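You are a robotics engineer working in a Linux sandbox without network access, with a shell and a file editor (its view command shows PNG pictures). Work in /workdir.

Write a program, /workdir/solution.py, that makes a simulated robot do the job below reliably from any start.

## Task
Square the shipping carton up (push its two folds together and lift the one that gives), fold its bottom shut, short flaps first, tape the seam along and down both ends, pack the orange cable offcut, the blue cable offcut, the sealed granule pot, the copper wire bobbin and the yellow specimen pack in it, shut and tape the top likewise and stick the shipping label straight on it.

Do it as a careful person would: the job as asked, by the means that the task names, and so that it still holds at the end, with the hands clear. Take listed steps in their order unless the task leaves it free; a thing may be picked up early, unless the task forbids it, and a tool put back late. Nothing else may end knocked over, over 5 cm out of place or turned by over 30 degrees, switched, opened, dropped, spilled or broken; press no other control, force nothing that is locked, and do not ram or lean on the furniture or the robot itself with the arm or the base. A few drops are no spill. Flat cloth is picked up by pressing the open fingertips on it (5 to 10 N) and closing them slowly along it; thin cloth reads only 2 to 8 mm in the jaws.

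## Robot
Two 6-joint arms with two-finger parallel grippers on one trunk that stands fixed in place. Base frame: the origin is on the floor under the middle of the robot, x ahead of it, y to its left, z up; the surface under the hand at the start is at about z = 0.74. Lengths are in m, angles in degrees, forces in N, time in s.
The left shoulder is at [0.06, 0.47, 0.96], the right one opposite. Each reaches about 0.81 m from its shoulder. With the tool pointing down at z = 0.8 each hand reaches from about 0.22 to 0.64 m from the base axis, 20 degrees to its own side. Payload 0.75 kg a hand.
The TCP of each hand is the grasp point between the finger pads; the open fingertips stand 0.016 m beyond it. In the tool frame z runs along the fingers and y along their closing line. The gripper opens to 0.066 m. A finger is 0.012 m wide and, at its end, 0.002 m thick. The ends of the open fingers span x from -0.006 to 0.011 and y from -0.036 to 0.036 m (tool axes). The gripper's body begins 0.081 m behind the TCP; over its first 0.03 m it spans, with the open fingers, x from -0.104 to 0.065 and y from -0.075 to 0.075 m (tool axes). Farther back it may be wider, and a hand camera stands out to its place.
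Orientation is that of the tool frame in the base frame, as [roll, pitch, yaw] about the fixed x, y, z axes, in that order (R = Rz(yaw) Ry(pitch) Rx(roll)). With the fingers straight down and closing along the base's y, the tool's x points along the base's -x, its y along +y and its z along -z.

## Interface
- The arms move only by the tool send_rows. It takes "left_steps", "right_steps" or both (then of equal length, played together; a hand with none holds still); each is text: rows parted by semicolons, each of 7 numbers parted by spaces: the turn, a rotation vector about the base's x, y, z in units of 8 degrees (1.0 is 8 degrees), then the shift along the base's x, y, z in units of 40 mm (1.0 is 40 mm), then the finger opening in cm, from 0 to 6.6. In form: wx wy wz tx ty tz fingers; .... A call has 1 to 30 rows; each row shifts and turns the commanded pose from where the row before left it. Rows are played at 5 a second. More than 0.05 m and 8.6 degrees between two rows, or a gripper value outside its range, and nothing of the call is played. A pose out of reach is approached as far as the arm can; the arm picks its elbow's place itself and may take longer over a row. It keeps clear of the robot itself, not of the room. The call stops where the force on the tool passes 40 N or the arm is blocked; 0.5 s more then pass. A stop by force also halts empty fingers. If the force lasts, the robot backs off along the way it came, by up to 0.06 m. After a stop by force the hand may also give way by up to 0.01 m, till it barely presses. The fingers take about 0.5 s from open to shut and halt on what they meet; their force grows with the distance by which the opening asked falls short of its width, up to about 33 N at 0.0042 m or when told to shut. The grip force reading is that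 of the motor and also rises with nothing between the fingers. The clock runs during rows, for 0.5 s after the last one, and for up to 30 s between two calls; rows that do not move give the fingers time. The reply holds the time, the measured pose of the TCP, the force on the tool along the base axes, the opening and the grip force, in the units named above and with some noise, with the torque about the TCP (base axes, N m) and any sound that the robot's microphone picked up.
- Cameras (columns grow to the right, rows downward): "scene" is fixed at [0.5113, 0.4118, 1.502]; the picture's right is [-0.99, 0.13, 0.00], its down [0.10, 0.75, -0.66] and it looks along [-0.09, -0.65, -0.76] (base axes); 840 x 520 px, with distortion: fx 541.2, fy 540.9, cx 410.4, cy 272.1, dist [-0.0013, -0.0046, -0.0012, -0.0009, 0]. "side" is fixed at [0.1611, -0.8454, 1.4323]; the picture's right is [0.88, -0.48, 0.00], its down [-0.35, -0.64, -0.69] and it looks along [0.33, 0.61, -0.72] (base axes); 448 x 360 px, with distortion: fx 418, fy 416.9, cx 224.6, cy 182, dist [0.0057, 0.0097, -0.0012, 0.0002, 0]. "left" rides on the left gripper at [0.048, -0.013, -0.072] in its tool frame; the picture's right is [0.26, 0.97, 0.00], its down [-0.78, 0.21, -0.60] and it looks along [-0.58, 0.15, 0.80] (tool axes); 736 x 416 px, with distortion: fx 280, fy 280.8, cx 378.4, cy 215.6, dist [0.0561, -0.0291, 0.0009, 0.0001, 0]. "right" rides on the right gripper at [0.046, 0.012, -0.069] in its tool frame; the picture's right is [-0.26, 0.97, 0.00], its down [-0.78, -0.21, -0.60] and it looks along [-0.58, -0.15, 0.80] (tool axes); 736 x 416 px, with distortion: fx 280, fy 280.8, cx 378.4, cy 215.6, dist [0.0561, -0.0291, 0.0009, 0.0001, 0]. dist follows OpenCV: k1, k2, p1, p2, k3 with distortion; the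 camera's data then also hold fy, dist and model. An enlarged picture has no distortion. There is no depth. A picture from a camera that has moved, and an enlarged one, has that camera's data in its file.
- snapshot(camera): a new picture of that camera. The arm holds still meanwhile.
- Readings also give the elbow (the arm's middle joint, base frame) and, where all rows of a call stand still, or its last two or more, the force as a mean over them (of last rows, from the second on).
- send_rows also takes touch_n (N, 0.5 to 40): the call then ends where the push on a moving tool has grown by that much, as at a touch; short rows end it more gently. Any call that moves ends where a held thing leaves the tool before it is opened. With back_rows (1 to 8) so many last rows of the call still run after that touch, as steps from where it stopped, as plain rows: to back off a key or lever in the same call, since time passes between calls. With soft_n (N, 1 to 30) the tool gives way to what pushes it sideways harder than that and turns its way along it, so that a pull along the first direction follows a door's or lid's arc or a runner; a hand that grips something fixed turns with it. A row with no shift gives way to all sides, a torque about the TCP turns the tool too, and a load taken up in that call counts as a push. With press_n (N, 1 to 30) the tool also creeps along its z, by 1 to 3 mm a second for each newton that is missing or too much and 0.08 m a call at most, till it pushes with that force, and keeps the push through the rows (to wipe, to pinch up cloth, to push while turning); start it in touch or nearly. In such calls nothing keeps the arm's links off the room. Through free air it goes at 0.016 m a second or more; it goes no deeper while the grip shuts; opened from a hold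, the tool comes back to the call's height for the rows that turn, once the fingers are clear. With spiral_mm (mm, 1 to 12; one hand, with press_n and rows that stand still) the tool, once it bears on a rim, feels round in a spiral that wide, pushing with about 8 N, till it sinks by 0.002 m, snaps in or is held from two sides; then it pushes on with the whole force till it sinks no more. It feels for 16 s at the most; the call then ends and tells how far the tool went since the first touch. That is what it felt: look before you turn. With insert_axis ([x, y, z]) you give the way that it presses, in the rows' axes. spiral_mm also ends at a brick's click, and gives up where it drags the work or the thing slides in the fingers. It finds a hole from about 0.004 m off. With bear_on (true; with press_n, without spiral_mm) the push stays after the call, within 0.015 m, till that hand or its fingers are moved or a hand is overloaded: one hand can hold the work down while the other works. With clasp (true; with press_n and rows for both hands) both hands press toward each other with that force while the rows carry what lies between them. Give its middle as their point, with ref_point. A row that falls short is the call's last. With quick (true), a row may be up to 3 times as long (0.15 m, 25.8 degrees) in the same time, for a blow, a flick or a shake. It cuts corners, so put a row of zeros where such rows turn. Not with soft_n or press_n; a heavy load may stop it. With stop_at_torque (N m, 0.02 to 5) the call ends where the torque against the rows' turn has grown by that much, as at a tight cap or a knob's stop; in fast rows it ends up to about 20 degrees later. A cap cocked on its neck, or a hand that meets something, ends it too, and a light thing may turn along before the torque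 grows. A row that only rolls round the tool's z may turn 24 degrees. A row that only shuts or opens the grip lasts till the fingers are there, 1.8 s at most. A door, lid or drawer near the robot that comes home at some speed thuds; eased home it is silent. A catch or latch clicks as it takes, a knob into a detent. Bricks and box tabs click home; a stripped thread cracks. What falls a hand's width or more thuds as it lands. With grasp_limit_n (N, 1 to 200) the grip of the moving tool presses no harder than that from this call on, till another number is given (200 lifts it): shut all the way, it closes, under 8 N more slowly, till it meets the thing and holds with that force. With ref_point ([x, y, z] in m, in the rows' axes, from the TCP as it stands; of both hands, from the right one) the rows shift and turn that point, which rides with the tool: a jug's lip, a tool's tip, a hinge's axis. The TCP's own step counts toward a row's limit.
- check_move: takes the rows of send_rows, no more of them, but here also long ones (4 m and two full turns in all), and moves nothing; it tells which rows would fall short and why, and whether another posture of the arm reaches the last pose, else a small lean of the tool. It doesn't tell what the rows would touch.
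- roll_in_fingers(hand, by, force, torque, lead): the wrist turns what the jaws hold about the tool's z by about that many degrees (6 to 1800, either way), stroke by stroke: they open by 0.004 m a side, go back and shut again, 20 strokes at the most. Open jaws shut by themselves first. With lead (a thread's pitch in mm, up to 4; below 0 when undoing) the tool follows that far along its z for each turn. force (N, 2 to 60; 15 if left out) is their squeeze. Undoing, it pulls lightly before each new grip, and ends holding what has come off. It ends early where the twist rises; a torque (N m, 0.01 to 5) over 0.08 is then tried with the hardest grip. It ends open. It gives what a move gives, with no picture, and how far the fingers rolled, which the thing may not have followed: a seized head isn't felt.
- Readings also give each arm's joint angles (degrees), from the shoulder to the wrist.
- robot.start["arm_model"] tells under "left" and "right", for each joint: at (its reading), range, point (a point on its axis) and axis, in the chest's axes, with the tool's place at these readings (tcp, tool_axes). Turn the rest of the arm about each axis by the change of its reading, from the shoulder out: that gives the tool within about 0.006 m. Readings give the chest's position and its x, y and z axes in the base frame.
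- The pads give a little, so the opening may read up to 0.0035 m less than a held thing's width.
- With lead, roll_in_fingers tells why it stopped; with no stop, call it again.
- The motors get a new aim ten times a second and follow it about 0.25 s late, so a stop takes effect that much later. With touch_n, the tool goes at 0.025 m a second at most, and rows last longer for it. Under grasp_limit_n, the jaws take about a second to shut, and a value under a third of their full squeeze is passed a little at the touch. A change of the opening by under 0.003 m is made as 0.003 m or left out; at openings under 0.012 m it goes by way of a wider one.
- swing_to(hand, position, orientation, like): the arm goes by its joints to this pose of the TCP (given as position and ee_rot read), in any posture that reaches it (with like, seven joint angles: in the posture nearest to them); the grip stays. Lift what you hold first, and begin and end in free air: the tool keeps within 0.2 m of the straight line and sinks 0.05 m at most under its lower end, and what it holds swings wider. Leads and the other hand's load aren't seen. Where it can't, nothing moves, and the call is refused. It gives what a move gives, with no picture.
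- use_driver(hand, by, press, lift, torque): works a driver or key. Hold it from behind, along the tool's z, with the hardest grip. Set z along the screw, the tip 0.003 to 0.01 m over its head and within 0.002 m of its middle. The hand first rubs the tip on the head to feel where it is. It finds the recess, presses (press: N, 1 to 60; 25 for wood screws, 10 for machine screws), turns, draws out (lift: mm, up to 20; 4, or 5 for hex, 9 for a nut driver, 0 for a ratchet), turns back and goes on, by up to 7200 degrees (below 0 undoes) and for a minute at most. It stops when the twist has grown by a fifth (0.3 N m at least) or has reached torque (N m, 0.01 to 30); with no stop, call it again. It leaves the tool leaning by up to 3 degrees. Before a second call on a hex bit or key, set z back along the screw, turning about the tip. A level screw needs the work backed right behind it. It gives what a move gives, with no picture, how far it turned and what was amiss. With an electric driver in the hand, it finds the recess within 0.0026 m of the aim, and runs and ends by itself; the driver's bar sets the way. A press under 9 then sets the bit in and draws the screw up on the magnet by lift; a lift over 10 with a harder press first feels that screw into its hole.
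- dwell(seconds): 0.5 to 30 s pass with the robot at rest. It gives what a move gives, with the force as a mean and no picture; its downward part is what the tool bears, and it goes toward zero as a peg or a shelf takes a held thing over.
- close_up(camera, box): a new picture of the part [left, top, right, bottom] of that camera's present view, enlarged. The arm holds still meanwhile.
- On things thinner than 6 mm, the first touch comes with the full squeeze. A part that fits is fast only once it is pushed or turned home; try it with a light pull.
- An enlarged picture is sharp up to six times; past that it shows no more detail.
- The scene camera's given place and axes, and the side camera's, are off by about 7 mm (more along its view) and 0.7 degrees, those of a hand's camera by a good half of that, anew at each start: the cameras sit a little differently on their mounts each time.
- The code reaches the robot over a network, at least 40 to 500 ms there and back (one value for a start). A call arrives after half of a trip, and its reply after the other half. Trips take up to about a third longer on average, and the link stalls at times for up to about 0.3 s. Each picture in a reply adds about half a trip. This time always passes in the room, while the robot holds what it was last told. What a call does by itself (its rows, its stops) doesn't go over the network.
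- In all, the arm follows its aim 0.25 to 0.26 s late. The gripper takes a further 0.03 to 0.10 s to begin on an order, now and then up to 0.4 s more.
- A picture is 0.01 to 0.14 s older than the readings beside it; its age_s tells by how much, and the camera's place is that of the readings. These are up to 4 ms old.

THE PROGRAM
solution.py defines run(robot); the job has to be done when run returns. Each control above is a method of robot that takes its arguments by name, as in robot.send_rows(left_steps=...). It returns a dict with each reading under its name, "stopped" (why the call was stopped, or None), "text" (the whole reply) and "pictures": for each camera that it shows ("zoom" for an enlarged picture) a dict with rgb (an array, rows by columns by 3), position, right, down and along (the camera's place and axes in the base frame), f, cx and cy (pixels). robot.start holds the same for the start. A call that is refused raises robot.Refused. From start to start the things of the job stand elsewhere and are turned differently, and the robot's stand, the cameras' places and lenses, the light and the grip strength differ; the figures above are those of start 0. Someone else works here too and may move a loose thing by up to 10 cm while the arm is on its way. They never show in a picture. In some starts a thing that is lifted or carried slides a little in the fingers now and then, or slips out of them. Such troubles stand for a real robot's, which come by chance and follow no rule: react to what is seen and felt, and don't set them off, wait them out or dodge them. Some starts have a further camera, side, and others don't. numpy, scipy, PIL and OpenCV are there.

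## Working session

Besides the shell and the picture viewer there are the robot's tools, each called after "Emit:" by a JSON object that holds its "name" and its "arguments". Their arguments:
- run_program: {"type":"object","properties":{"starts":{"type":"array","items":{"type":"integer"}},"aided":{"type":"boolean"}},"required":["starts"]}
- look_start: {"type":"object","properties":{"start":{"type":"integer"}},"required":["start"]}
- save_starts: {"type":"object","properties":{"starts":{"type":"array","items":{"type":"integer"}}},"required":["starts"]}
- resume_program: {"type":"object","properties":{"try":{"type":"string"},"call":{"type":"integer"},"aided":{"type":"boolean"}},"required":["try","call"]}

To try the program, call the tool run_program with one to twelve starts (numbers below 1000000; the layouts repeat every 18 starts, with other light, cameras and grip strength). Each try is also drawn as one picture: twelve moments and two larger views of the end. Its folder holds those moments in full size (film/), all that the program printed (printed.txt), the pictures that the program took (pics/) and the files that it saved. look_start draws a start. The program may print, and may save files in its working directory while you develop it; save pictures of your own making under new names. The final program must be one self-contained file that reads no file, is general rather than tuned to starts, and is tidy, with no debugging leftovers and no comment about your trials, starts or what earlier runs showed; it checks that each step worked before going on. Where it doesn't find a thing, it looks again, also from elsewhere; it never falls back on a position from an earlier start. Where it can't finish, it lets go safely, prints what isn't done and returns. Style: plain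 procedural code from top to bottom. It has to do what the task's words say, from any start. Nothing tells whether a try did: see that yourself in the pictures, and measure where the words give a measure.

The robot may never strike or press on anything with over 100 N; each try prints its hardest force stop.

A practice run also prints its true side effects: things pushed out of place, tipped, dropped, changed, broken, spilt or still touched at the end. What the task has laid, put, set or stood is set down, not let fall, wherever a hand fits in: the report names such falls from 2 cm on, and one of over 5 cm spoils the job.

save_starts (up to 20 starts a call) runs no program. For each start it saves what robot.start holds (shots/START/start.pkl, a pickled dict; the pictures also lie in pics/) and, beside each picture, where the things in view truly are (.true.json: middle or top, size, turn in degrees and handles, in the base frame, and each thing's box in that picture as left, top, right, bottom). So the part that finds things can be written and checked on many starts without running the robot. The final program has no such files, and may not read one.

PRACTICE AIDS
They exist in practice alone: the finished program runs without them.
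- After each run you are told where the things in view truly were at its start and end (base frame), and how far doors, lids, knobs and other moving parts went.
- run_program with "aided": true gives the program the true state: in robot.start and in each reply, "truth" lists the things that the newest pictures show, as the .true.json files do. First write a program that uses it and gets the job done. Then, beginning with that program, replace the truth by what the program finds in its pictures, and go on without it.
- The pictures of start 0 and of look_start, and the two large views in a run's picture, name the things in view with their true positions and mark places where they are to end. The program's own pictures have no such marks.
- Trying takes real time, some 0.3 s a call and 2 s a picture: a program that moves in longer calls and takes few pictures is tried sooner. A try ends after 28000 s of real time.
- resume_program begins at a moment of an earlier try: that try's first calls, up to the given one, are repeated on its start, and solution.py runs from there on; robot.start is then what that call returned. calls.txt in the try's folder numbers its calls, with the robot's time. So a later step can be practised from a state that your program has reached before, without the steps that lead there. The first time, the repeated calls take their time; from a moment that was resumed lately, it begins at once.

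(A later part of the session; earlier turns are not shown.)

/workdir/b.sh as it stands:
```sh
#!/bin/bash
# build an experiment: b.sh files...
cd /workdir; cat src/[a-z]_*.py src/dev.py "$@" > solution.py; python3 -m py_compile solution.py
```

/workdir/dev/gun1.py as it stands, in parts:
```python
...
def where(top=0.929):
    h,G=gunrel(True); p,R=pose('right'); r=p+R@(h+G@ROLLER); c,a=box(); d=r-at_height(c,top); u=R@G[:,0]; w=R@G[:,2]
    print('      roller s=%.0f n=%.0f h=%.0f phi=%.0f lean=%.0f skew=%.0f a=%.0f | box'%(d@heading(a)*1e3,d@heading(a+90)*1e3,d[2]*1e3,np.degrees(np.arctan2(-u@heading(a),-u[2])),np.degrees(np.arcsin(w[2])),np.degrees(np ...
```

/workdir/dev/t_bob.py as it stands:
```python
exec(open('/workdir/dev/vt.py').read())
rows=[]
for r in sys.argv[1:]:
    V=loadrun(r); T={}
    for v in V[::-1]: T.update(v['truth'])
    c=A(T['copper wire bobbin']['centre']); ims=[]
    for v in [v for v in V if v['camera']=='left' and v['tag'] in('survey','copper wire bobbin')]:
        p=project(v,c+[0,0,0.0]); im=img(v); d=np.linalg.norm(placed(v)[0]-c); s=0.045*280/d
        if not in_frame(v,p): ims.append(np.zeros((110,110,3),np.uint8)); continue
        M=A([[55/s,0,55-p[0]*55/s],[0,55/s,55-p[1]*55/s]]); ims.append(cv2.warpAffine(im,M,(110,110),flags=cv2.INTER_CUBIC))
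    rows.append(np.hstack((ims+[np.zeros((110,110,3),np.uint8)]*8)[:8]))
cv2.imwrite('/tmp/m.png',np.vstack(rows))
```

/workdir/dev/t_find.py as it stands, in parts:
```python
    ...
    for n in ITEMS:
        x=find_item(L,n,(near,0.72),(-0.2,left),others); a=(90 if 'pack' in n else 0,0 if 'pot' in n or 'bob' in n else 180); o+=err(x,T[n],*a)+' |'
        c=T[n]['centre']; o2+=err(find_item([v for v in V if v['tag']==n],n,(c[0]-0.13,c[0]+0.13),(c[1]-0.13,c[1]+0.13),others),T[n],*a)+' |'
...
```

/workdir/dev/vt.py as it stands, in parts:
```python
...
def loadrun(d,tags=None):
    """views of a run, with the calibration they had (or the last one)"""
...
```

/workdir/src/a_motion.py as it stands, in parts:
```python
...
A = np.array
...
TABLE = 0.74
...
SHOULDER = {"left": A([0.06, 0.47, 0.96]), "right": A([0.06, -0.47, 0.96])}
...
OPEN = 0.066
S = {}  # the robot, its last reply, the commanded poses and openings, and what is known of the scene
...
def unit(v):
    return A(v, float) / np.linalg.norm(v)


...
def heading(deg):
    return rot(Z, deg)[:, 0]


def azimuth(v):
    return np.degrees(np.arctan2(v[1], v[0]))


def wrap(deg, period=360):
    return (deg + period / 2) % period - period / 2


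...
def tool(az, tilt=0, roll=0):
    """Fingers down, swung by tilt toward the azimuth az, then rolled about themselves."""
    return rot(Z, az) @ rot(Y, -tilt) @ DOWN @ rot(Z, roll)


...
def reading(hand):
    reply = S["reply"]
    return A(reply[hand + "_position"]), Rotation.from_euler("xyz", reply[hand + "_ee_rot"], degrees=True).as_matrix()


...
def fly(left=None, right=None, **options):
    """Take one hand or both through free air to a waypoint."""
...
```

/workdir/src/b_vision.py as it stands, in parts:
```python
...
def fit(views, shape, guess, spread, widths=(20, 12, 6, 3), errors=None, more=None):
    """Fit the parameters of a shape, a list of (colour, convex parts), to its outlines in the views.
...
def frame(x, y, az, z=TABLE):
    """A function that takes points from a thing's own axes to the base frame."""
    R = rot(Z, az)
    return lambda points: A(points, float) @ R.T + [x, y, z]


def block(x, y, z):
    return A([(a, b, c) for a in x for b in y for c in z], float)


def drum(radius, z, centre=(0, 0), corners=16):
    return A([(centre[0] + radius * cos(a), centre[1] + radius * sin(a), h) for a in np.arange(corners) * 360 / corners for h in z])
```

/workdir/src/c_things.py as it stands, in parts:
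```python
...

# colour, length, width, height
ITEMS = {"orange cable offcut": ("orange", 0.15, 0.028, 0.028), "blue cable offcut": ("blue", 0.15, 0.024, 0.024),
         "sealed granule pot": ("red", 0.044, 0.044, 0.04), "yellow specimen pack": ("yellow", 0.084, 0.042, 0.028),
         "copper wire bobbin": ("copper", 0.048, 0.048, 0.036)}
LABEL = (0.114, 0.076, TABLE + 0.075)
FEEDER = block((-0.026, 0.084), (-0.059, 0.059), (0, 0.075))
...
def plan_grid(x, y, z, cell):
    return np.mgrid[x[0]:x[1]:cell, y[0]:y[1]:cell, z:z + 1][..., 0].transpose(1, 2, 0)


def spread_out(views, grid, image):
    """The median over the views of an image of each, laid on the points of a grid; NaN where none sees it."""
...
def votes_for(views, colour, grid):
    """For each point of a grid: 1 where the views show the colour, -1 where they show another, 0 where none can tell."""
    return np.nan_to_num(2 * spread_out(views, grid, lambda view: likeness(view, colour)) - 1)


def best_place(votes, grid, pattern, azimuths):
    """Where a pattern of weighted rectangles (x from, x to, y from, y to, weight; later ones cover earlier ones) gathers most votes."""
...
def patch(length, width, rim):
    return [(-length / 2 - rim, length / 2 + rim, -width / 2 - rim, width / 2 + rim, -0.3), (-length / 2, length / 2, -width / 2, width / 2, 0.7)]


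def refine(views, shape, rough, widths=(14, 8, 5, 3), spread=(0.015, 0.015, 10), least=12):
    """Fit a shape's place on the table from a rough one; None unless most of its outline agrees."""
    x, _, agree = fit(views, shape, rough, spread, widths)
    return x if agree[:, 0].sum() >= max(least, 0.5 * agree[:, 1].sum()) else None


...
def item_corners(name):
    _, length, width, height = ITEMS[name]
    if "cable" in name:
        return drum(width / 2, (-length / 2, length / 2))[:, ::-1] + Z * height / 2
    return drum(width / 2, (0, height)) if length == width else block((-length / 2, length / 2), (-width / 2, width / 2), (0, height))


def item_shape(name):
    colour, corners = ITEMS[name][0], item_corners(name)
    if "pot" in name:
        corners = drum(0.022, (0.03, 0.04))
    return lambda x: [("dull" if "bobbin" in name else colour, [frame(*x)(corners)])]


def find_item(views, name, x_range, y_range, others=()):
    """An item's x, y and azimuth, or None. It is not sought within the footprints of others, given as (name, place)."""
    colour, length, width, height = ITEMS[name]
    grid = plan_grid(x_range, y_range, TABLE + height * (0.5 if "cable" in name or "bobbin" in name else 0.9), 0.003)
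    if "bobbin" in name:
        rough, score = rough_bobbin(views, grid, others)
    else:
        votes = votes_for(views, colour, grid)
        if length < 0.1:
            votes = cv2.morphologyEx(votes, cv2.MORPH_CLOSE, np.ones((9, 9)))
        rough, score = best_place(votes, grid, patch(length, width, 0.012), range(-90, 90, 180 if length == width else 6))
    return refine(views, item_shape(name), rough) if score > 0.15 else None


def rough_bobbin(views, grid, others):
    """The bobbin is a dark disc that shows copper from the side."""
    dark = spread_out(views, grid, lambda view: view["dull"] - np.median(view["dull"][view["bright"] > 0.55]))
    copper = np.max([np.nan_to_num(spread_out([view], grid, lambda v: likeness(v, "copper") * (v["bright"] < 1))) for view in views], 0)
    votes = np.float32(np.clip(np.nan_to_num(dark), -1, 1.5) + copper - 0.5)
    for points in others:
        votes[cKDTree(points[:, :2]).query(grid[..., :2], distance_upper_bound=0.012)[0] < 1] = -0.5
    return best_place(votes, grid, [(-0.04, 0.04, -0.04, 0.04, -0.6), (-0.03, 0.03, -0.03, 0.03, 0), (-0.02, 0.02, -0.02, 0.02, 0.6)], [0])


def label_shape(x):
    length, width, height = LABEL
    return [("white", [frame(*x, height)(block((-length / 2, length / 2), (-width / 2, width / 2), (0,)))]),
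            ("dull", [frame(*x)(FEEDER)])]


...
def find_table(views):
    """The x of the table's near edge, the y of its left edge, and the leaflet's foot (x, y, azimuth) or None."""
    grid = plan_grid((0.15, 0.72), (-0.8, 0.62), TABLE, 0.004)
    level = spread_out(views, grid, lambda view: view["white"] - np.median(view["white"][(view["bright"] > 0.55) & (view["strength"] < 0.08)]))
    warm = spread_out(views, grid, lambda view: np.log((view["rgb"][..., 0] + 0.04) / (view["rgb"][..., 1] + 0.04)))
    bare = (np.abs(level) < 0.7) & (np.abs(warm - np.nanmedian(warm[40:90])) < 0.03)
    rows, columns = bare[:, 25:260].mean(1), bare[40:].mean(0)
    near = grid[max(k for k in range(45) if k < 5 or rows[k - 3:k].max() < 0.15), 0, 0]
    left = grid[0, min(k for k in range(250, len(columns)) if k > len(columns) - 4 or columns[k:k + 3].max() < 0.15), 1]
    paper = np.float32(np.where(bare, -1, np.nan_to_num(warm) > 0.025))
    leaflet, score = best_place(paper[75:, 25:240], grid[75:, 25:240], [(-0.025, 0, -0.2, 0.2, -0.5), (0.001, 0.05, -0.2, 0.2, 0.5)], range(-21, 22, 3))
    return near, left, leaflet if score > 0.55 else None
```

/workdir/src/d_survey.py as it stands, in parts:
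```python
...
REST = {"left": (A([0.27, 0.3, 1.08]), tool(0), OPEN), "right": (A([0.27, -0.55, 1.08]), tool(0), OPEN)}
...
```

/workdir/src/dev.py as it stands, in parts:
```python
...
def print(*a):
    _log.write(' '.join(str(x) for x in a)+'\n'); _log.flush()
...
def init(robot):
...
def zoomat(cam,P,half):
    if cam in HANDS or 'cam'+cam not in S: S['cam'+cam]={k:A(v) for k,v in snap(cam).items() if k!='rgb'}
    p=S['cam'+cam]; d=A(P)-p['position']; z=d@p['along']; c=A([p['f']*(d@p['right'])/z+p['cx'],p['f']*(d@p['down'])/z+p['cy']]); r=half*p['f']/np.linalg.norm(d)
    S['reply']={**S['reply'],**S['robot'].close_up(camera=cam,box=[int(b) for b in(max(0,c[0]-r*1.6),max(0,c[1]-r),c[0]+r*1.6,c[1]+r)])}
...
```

View /tmp/m.png

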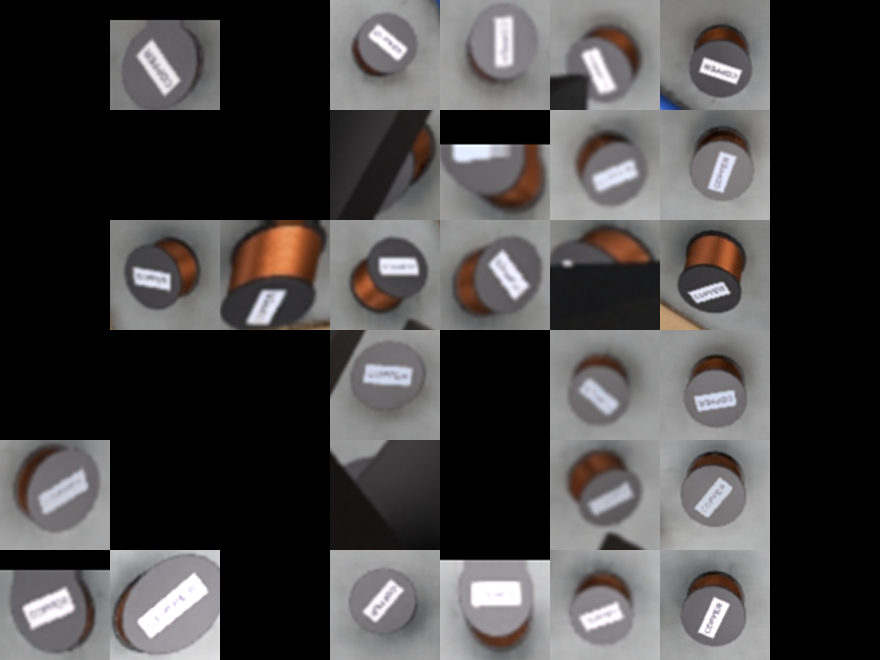

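```bash
cd /workdir && sed -i "s/'copper wire bobbin'/NAME/g; s/^rows=\[\]/rows=[]; NAME=sys.argv.pop(1)/; s/s=0.045\*280/s=0.06*280/" dev/t_bob.py && python3 dev/t_bob.py "yellow specimen pack" 045_start25 045_start28 045_start31 && cp /tmp/m.png /tmp/m1.png && python3 dev/t_bob.py "sealed granule pot" 045_start25 && python3 -c "
import cv2,numpy as np
cv2.imwrite('/tmp/m.png',np.vstack([cv2.imread('/tmp/m1.png'),cv2.imread('/tmp/m.png')]))"
```

```text
(no output)
```

View /tmp/m.png

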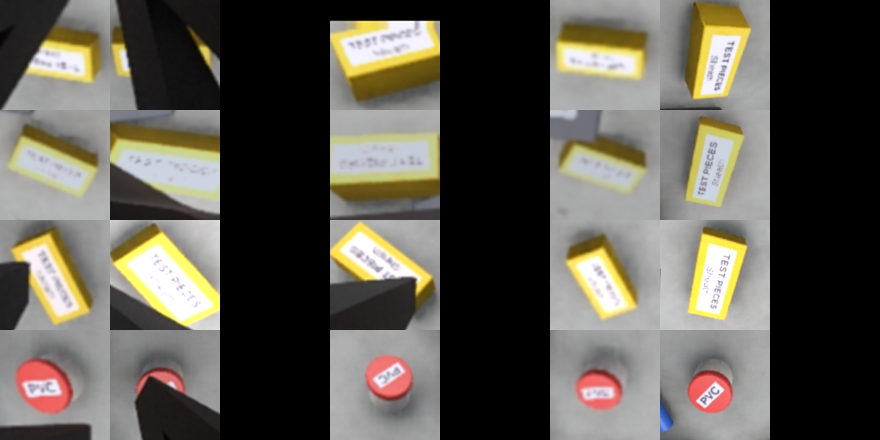

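```bash
cd /workdir && python3 - <<'EOF'
import re
s=open('src/c_things.py').read()
a=s.index('def item_shape'); b=s.index('def label_shape')
s=s[:a]+'''def item_shape(name):
    colour, _, _, height = ITEMS[name]
    parts = [(colour, drum(0.022, (0.03, 0.04)) if name == POT else item_corners(name))] * (name != BOBBIN)
    if name in TAGS:
        parts.append(("white", block(*A(TAGS[name])[:, None] * [-0.5, 0.5], (height,))))
    return lambda x: [(colour, [frame(*x)(corners)]) for colour, corners in parts]


def find_item(views, name, x_range, y_range):
    """An item's x, y and azimuth, or None."""
    colour, length, width, height = ITEMS[name]
    grid = plan_grid(x_range, y_range, TABLE + height * (0.5 if "cable" in name else 1), 0.003)
    if name in TAGS:
        votes, (length, width) = tag_votes(views, name, grid), TAGS[name]
    else:
        votes = cv2.morphologyEx(votes_for(views, colour, grid), cv2.MORPH_CLOSE, np.ones((9, 9) if name == POT else (1, 1)))
    rough, score = best_place(votes, grid, patch(length, width, 0.012), range(-90, 90, 180 if name == POT else 6))
    return refine(views, item_shape(name), rough, least=8) if score > 0.15 else None


def tag_votes(views, name, grid):
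    """Votes for white, where the item's own colour lies near and no other item's right beside it."""
    votes = np.nan_to_num(np.clip(spread_out(views, grid, lambda view: 2 * above_table(view) - 1), -1, 1), nan=-0.5)
    own = np.max([votes_for([view], ITEMS[name][0], grid) for view in views], 0)
    other = np.max([votes_for(views, colour, grid) for colour in {"red", "yellow", "card"} - {ITEMS[name][0], name == PACK and "card"}], 0)
    return np.where((cv2.dilate(own, np.ones((25, 25))) > 0.3) & (cv2.dilate(other, np.ones((7, 7))) < 0.3), votes, np.float32(-1))


def above_table(view):
    """How much whiter than the table each pixel is."""
    return view["white"] - np.median(view["white"][(view["bright"] > 0.55) & (view["strength"] < 0.08)])


'''+s[b:]
s=s.replace('''ITEMS = {"orange cable offcut": ("orange", 0.15, 0.028, 0.028), "blue cable offcut": ("blue", 0.15, 0.024, 0.024),
         "sealed granule pot": ("red", 0.044, 0.044, 0.04), "yellow specimen pack": ("yellow", 0.084, 0.042, 0.028),
         "copper wire bobbin": ("copper", 0.048, 0.048, 0.036)}
''','''ITEMS = {ORANGE: ("orange", 0.15, 0.028, 0.028), BLUE: ("blue", 0.15, 0.024, 0.024), POT: ("red", 0.044, 0.044, 0.04),
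         BOBBIN: ("copper", 0.048, 0.048, 0.036), PACK: ("yellow", 0.084, 0.042, 0.028)}
TAGS = {BOBBIN: (0.03, 0.012), PACK: (0.068, 0.03)}  # the white tags on their tops
''').replace('# colour, length, width, height\n','''ORANGE, BLUE, POT, BOBBIN, PACK = "orange cable offcut", "blue cable offcut", "sealed granule pot", "copper wire bobbin", "yellow specimen pack"
# colour, length, width, height
''')
s=s.replace('''lambda view: view["white"] - np.median(view["white"][(view["bright"] > 0.55) & (view["strength"] < 0.08)]))''','above_table)')
open('src/c_things.py','w').write(s)
t=open('dev/t_find.py').read().replace(',others)',')')
open('dev/t_find.py','w').write(t)
EOF
python3 dev/t_find.py 045_start18 045_start19 045_start25 045_start27 045_start28 045_start31
cat > dev/t_tag.py <<'EOF'
exec(open('/workdir/dev/vt.py').read())
for r in sys.argv[1:]:
    V=loadrun(r); T={}
    for v in V[::-1]: T.update(v['truth'])
    for n in TAGS:
        c=T[n]['centre']; W=[v for v in V if v['tag']==n]; x=find_item(W,n,(c[0]-0.13,c[0]+0.13),(c[1]-0.13,c[1]+0.13))
        if x is None: continue
        y,sd,ag=fit(W,lambda x:[('white',[frame(*x[:3])(block((-x[3]/2,x[3]/2),(-x[4]/2,x[4]/2),(ITEMS[n][3],)))])],[*x,*TAGS[n]],[.01,.01,10,.01,.01],(8,5,3,3))
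        print(n[:6],y[3:]*1e3,(y[:2]-x[:2])*1e3,ag[0],end=' ')
    print()
EOF
python3 dev/t_tag.py 045_start18 045_start19 045_start25 045_start28
```

```text
045_start18 table 0.262 0.348 None label   5   0   0 gun   8   3   0   7   2   0
     7  -1   0 |  7   0   0 |  5  -2   0 |  6  -1   0 |  5  -3   0 | 1.6s
    10   0   0 | 10   0   0 |  5   0   0 |  6   0   0 |  5   0   0 |
045_start19 table 0.210 0.456 None label   1   6   0 gun  11   7   1  10   7   1
     3   4   0 |  3   4   0 |  2   4   0 |  0   4   0 |  1   5   1 | 1.8s
     5   6   0 |  4   5   0 |  2   5   0 |  1   5   0 |  2   4   0 |
045_start25 table 0.302 0.348 None label  -4  -3  -1 gun  -5   4   0  -6   1   0
     0  -2   0 | -2  -2   0 | -1  -3   0 | -1  -1   0 | -2  -4  -1 | 1.7s
     0  -3   0 |  2  -3   0 | -1  -3   0 | -1   0   0 |  0  -1   0 |
045_start27 table 0.206 0.348 None label   2  -5   0 gun   0   0   0   0   1   0
     3  -3   0 |  4  -4  -1 |  5  -2   0 |  5  -5   0 |  4  -4  -2 | 1.7s
     5  -2   0 |  5  -3  -1 |  5  -1   0 |  4  -2   0 |  4  -5   0 |
045_start28 table 0.178 0.544 None label  -4  -2   0 gun  -5   0   0  -5   1   0
    -3  -2   0 | -4  -3   0 | -4  -2   0 | -3  -2   0 | -3  -2  -1 | 1.8s
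    -3  -1   0 | -4  -1   0 | -5   0   0 | -5   0   0 | -5  -1   0 |
045_start31 table 0.182 0.404 [ 0.52 -0.31  0.  ] label   1  -1   0 gun   2   2   0   0   0   0
     1  -2   0 |  2  -2   0 |  2  -1   0 |  1   0   0 |  3   0   0 | 1.9s
     3  -2   0 |  2  -2   0 |  1  -2   0 |  1  -2   0 |  1   1   0 |
copper [30.41 12.73] [0.1  0.05] [20 20] yellow [69.63 26.85] [ 0.75 -0.39] [35 35] 
copper [30.45 12.53] [ 0.06 -0.02] [18 18] yellow [70.76 27.34] [-0.16  1.25] [42 42] 
copper [30.62 13.02] [ 0.07 -0.15] [16 16] yellow [69.62 26.88] [-1.31 -1.  ] [37 37] 
copper [30.83 12.71] [ 0.07 -0.02] [20 20] yellow [70.21 26.71] [0.79 1.09] [42 42] 
```

```bash
cd /workdir && sed -i 's/TAGS = {BOBBIN: (0.03, 0.012), PACK: (0.068, 0.03)}/TAGS = {BOBBIN: (0.0305, 0.0127), PACK: (0.07, 0.027)}/' src/c_things.py && cat dev/layouts.py | head -20; cat > dev/t_lay.py <<'EOF'
exec(open('/workdir/dev/vt.py').read())
def truths(k):
    T={}
    for f in glob.glob(f'/workdir/shots/{k}/pics/*.true.json'):
        d=json.load(open(f)); d=d if isinstance(d,list) else d.get('things',d)
        for t in d: T[t['name']]=t
    return T
if __name__=='__main__' and 'NOMAIN' not in globals():
  for k in range(18):
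    T=truths(k); o='%2d'%k
    for n in ITEMS:
        if n not in T: o+=' |        -          '; continue
        c=A(T[n]['centre']); d=c-SHOULDER['left']; o+=' | %3d %4d L%2d R%2d %s'%(c[0]*1e3,c[1]*1e3,np.hypot(*d[:2])*100,np.hypot(*(c-SHOULDER['right'])[:2])*100,'%3d'%wrap(T[n]['yaw']+90*(n==PACK)-azimuth(d),180) if n not in(POT,BOBBIN) else '')
    t=T['shipping carton']; m=A(t['centre'])+0.085*heading(t['yaw']); l=T.get('shipping label'); print(o,'| flat %d %d %d'%(m[0]*1e3,m[1]*1e3,t['yaw']),'lab %d %d'%(l['centre'][0]*1e3,l['centre'][1]*1e3) if l else '')
EOF
python3 dev/t_lay.py
```

```text
import sys; sys.path.insert(0,'/workdir')
from lib import *
ims=[]
for s in range(18):
    T={}
    for f in glob.glob(f'shots/{s}/pics/*.true.json'):
        t=json.load(open(f))
        for o in (t if isinstance(t,list) else t['things']): T[o['name']]=o
    acc=[]
    for cam in('scene','side'):
        p=loadpic(f'shots/{s}/pics/000_{cam}.png')
        acc.append(planeview(p,[0.85,0.5,0.74],[0,-1,0],[-1,0,0],1.35,0.8,0.004).astype(np.float32))
    im=np.maximum(*acc).astype(np.uint8)[:,:,::-1].copy()
    px=lambda P:(int((0.5-P[1])/0.004),int((0.85-P[0])/0.004))
    for x in(0.2,0.4,0.6): cv2.line(im,px([x,0.5]),px([x,-0.85]),(0,255,255),1)
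    for y in(0.2,0,-0.2,-0.4): cv2.line(im,px([0.85,y]),px([0.05,y]),(0,255,255) if y else (0,0,255),1)
    l=T['shipping label']; a=np.radians(l['yaw']); e=np.array([np.cos(a),np.sin(a)]); u=np.array([-e[1],e[0]])
    c=np.array(l['centre'][:2])+u*0.026
    cv2.polylines(im,[np.array([px(c+e*i*0.06+u*j*0.059) for i,j in((1,1),(1,-1),(-1,-1),(-1,1))])],True,(0,255,0),2)
    cv2.putText(im,str(s),(5,25),0,0.9,(0,255,0),2); ims.append(im)
 0 | 377  -91 L64 R49  62 | 392  -41 L60 R54  59 | 384  129 L47 R68  | 349   33 L52 R58  | 560   94 L62 R75  -2 | flat 447 -366 -113 lab 560 -50
 1 | 298   11 L51 R53  69 | 325   70 L47 R60  56 | 375  131 L46 R67  | 285  270 L30 R77  | 433  266 L42 R82 -35 | flat 367 -263 -105 lab 550 76
 2 | 349  -41 L58 R51  67 | 353   20 L53 R57  61 | 468   98 L55 R69  | 467  171 L50 R75  | 343  176 L40 R70  10 | flat 462 -304 -99 lab 567 13
 3 | 452   87 L54 R68  40 | 359  176 L41 R71  67 | 311  283 L31 R79  | 636  252 L61 R92  | 434  341 L39 R89  60 | flat 363 -164 -89 lab 594 145
 4 | 416   21 L57 R60  49 | 347   99 L46 R63  49 | 447  284 L42 R84  | 384  203 L41 R74  | 263  245 L30 R74 -55 | flat 419 -268 -69 lab 552 39
 5 | 364   96 L48 R64  47 | 255  135 L38 R63 -27 | 334  379 L28 R89  | 379  257 L38 R79  | 446  182 L48 R75  30 | flat 426 -173 -94 lab 559 157
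 6 | 373   44 L52 R60  59 | 484  292 L45 R87   9 | 310  147 L40 R66  | 416  216 L43 R77  | 455  121 L52 R71  27 | flat 440 -200 -90 lab 560 100
 7 | 369  113 L47 R65 -39 | 449  -12 L61 R60  41 | 495   64 L59 R68  | 409  -92 L66 R51  | 644   76 L70 R79 -51 | flat 440 -374 -89 lab 599 -72
 8 | 353  -20 L57 R53  88 | 502  194 L52 R79  13 | 309   91 L45 R61  | 390   97 L49 R65  | 547  108 L60 R75  56 | flat 453 -343 -70 lab 556 -10
 9 | 316  -94 L61 R45  76 | 381    9 L56 R57  67 | 254   70 L44 R57  | 339  160 L41 R68  | 460  145 L51 R73 -80 | flat 431 -350 -82 lab 531 -1Traceback (most recent call last):
  File "/workdir/dev/t_lay.py", line 14, in <module>
    t=T['shipping carton']; m=A(t['centre'])+0.085*heading(t['yaw']); l=T.get('shipping label'); print(o,'| flat %d %d %d'%(m[0]*1e3,m[1]*1e3,t['yaw']),'lab %d %d'%(l['centre'][0]*1e3,l['centre'][1]*1e3) if l else '')
      ~^^^^^^^^^^^^^^^^^^^
KeyError: 'shipping carton'
```

```bash
cd /workdir && sed -i "s/t=T\['shipping carton'\]; m=/t=T.get('shipping carton',dict(centre=[0,0,0],yaw=0)); m=/" dev/t_lay.py && python3 dev/t_lay.py | tail -8; cat > /tmp/z.py <<'EOF'
import cv2,numpy as np,glob
ims=[]
for f,c in(('start0/pics/000_side.png',None),):
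    pass
fs=sorted(glob.glob('/workdir/runs/03[0-9]_start14/pics/*zoom*.png')); print(len(fs),fs[-12:])
EOF
python3 /tmp/z.py
```

```text
10 | 301  115 L42 R63  49 | 282  196 L35 R70  48 | 409  287 L39 R83  | 368  366 L32 R89  | 590  231 L58 R87 -78 | flat 85 0 0 lab 436 139
11 | 327  -38 L57 R50  57 | 324   20 L52 R55  55 | 553  209 L55 R83  | 291  143 L40 R65  | 388  102 L49 R65  35 | flat 421 -309 -86 lab 502 60
12 | 327  117 L44 R64  53 | 312  172 L39 R68  46 | 270  345 L24 R84  | 368  313 L34 R84  | 452  335 L41 R89 -63 | flat 424 -155 -80 lab 462 169
13 | 283  -49 L56 R47  49 | 274   23 L49 R53  61 | 345   84 L47 R62  | 372  156 L44 R69  | 521  168 L55 R78  69 | flat 260 -317 -84 lab 481 5
14 | 375  -40 L59 R53  58 | 375   20 L54 R58  55 | 378  122 L47 R67  | 504  208 L51 R81  | 510  115 L57 R73  38 | flat 440 -300 -90 lab 560 0
15 | 427  -47 L63 R56   2 | 447  180 L48 R75  -4 | 410   70 L53 R64  | 314  130 L42 R65  | 528   76 L61 R71  49 | flat 383 -371 -74 lab 604 -94
16 | 407  -47 L62 R54  44 | 409   24 L56 R60  53 | 503  194 L52 R79  | 434   96 L52 R67  | 318  114 L43 R63  82 | flat 444 -302 -87 lab 571 21
17 | 389   77 L51 R63  47 | 464  330 L42 R89 -67 | 389  289 L37 R82  | 390  170 L44 R72  | 638  244 L62 R91 -31 | flat 385 -209 -79 lab 560 80
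16 ['/workdir/runs/033_start14/pics/274_zoom.png', '/workdir/runs/035_start14/pics/296_zoom.png', '/workdir/runs/036_start14/pics/293_zoom.png', '/workdir/runs/036_start14/pics/300_zoom.png', '/workdir/runs/037_start14/pics/295_zoom.png', '/workdir/runs/037_start14/pics/298_zoom.png', '/workdir/runs/037_start14/pics/302_zoom.png', '/workdir/runs/037_start14/pics/307_zoom.png', '/workdir/runs/038_start14/pics/299_zoom.png', '/workdir/runs/038_start14/pics/305_zoom.png', '/workdir/runs/038_start14/pics/328_zoom.png', '/workdir/runs/039_start14/pics/330_zoom.png']
```

```bash
cd /workdir && cat > dev/x_hand.py <<'EOF'
def run(robot):
    init(robot)
    cam=robot.start['pictures']['side']; P=A([0.35,-0.4,1.05]); d=unit(P-A(cam['position'])); 
    z=unit(np.cross(d,Z)); 
    fly(left=REST['left'])
    out=[]
    for name,R,gap in (('flat',tool(60,45,0),OPEN),('flat',tool(60,45,0),0),('edge',tool(60,45,90),OPEN)):
        fly(right=(P,R,gap),hold=4); zoomat('side',P-R[:,2]*0.09,0.15); pic=S['reply']['pictures']['zoom']
        out.append((pic,reading('right')))
    pickle.dump(out,open('hand.pkl','wb'))
EOF
./b.sh dev/x_hand.py
```

```text
(no output)
```

Emit:
{"name": "run_program", "arguments": {"starts": [14], "aided": true}}

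```text
start 14: the program ran to its end; ended at 14 s after 8 calls; force stops 0; side effects: none; picture: runs/046_start14/film.png
truly, at the start (base frame, m): shipping carton middle [0.44, -0.215, 0.742], turned -90.0 degrees; orange cable offcut middle [0.375, -0.04, 0.754], turned 0.0 degrees; shipping carton inside top [0.395, -0.215, 0.828], turned -90.0 degrees; blue cable offcut middle [0.375, 0.02, 0.752], turned 0.0 degrees; sealed granule pot middle [0.378, 0.122, 0.76], turned 159.0 degrees; copper wire bobbin middle [0.504, 0.208, 0.758], turned 161.0 degrees; yellow specimen pack middle [0.51, 0.115, 0.754], turned -90.0 degrees; shipping label middle [0.56, 0.0, 0.815], turned -90.0 degrees; shipping carton front bottom flap middle [0.346, -0.215, 0.742], turned to 0.0 degrees (shut 90.0, open 0.0); shipping carton left bottom flap middle [0.35, -0.18, 0.749], turned to 0.0 degrees (shut 90.0, open 0.0); shipping carton back bottom flap middle [0.346, -0.385, 0.752], turned to 0.0 degrees (shut 90.0, open 0.0); shipping carton left wall middle [0.44, -0.18, 0.749], turned to 2.0 degrees (shut 90.0, open 0.0); shipping carton back wall middle [0.44, -0.385, 0.752], turned to 178.0 degrees (shut 90.0, open 0.0); shipping carton right bottom flap middle [0.35, -0.42, 0.745], turned to -0.0 degrees (shut 90.0, open 0.0); shipping carton right wall middle [0.44, -0.42, 0.745], turned to 2.0 degrees (shut 90.0, open 0.0); shipping carton front top flap middle [0.534, -0.215, 0.742], turned to 0.0 degrees (shut 90.0, open 0.0)
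truly, at the end (base frame, m): shipping carton middle [0.44, -0.215, 0.742], turned -90.0 degrees; orange cable offcut middle [0.375, -0.04, 0.754], turned 0.0 degrees; shipping carton inside top [0.395, -0.215, 0.828], turned -90.0 degrees; blue cable offcut middle [0.375, 0.02, 0.752], turned 0.0 degrees; sealed granule pot middle [0.378, 0.122, 0.76], turned 159.0 degrees; copper wire bobbin middle [0.504, 0.208, 0.758], turned 161.0 degrees; yellow specimen pack middle [0.51, 0.115, 0.754], turned -90.0 degrees; shipping label middle [0.56, 0.0, 0.815], turned -90.0 degrees; shipping carton back bottom flap middle [0.346, -0.385, 0.752], turned to 0.0 degrees (shut 90.0, open 0.0); shipping carton right bottom flap middle [0.35, -0.42, 0.745], turned to -0.0 degrees (shut 90.0, open 0.0); shipping carton back wall middle [0.44, -0.385, 0.752], turned to 178.0 degrees (shut 90.0, open 0.0); shipping carton right wall middle [0.44, -0.42, 0.745], turned to 2.0 degrees (shut 90.0, open 0.0); shipping carton back top flap middle [0.534, -0.385, 0.752], turned to 0.0 degrees (shut 90.0, open 0.0); shipping carton right top flap middle [0.53, -0.42, 0.745], turned to -0.0 degrees (shut 90.0, open 0.0); shipping carton front bottom flap middle [0.346, -0.215, 0.742], turned to 0.0 degrees (shut 90.0, open 0.0); shipping carton left bottom flap middle [0.35, -0.18, 0.749], turned to 0.0 degrees (shut 90.0, open 0.0)
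truly, parts that move: shipping carton front bottom flap turns from 90 (shut) to 0 (open) degrees: 0 at the start, 0 to 0 on the way, 0 at the end; shipping carton left bottom flap turns from 90 (shut) to 0 (open) degrees: 0 at the start, 0 to 0 on the way, 0 at the end; shipping carton back bottom flap turns from 90 (shut) to 0 (open) degrees: 0 at the start, 0 to 0 on the way, 0 at the end; shipping carton left wall turns from 90 (shut) to 0 (open) degrees: 2 at the start, 2 to 2 on the way, 2 at the end; shipping carton back wall turns from 90 (shut) to 0 (open) degrees: 178 at the start, 178 to 178 on the way, 178 at the end; shipping carton right bottom flap turns from 90 (shut) to 0 (open) degrees: -0 at the start, -0 to -0 on the way, -0 at the end; shipping carton right wall turns from 90 (shut) to 0 (open) degrees: 2 at the start, 2 to 2 on the way, 2 at the end; shipping carton front top flap turns from 90 (shut) to 0 (open) degrees: 0 at the start, 0 to 0 on the way, 0 at the end
```

```bash
cd /workdir && cat > /tmp/h.py <<'EOF'
exec(open('/workdir/dev/vt.py').read())
ims=[]
for pic,(p,R) in pickle.load(open('/workdir/runs/046_start14/hand.pkl','rb')):
    im=np.clip(pic['rgb'][:,:,::-1].astype(float)**0.6*12,0,255).astype(np.uint8).copy()
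    def pr(q):
        d=p+R@A(q)-A(pic['position']); z=d@pic['along']; return (int(pic['f']*(d@pic['right'])/z+pic['cx']),int(pic['f']*(d@pic['down'])/z+pic['cy']))
    for z in(-0.081,-0.111):
        c=[pr((x,y,z)) for x,y in((-0.104,-0.075),(0.065,-0.075),(0.065,0.075),(-0.104,0.075))]; cv2.polylines(im,[A(c)],True,(0,255,0),1)
    for y in(-0.036,0.036): cv2.circle(im,pr((0.002,y,0.016)),3,(0,0,255),-1)
    h,w=im.shape[:2]; ims.append(cv2.resize(im[:,w//6:w*5//6],(400,int(h*400/(w*2/3)))))
cv2.imwrite('/tmp/m.png',np.hstack([i[:min(j.shape[0] for j in ims)] for i in ims]))
EOF
python3 /tmp/h.py
```

```text
(no output)
```

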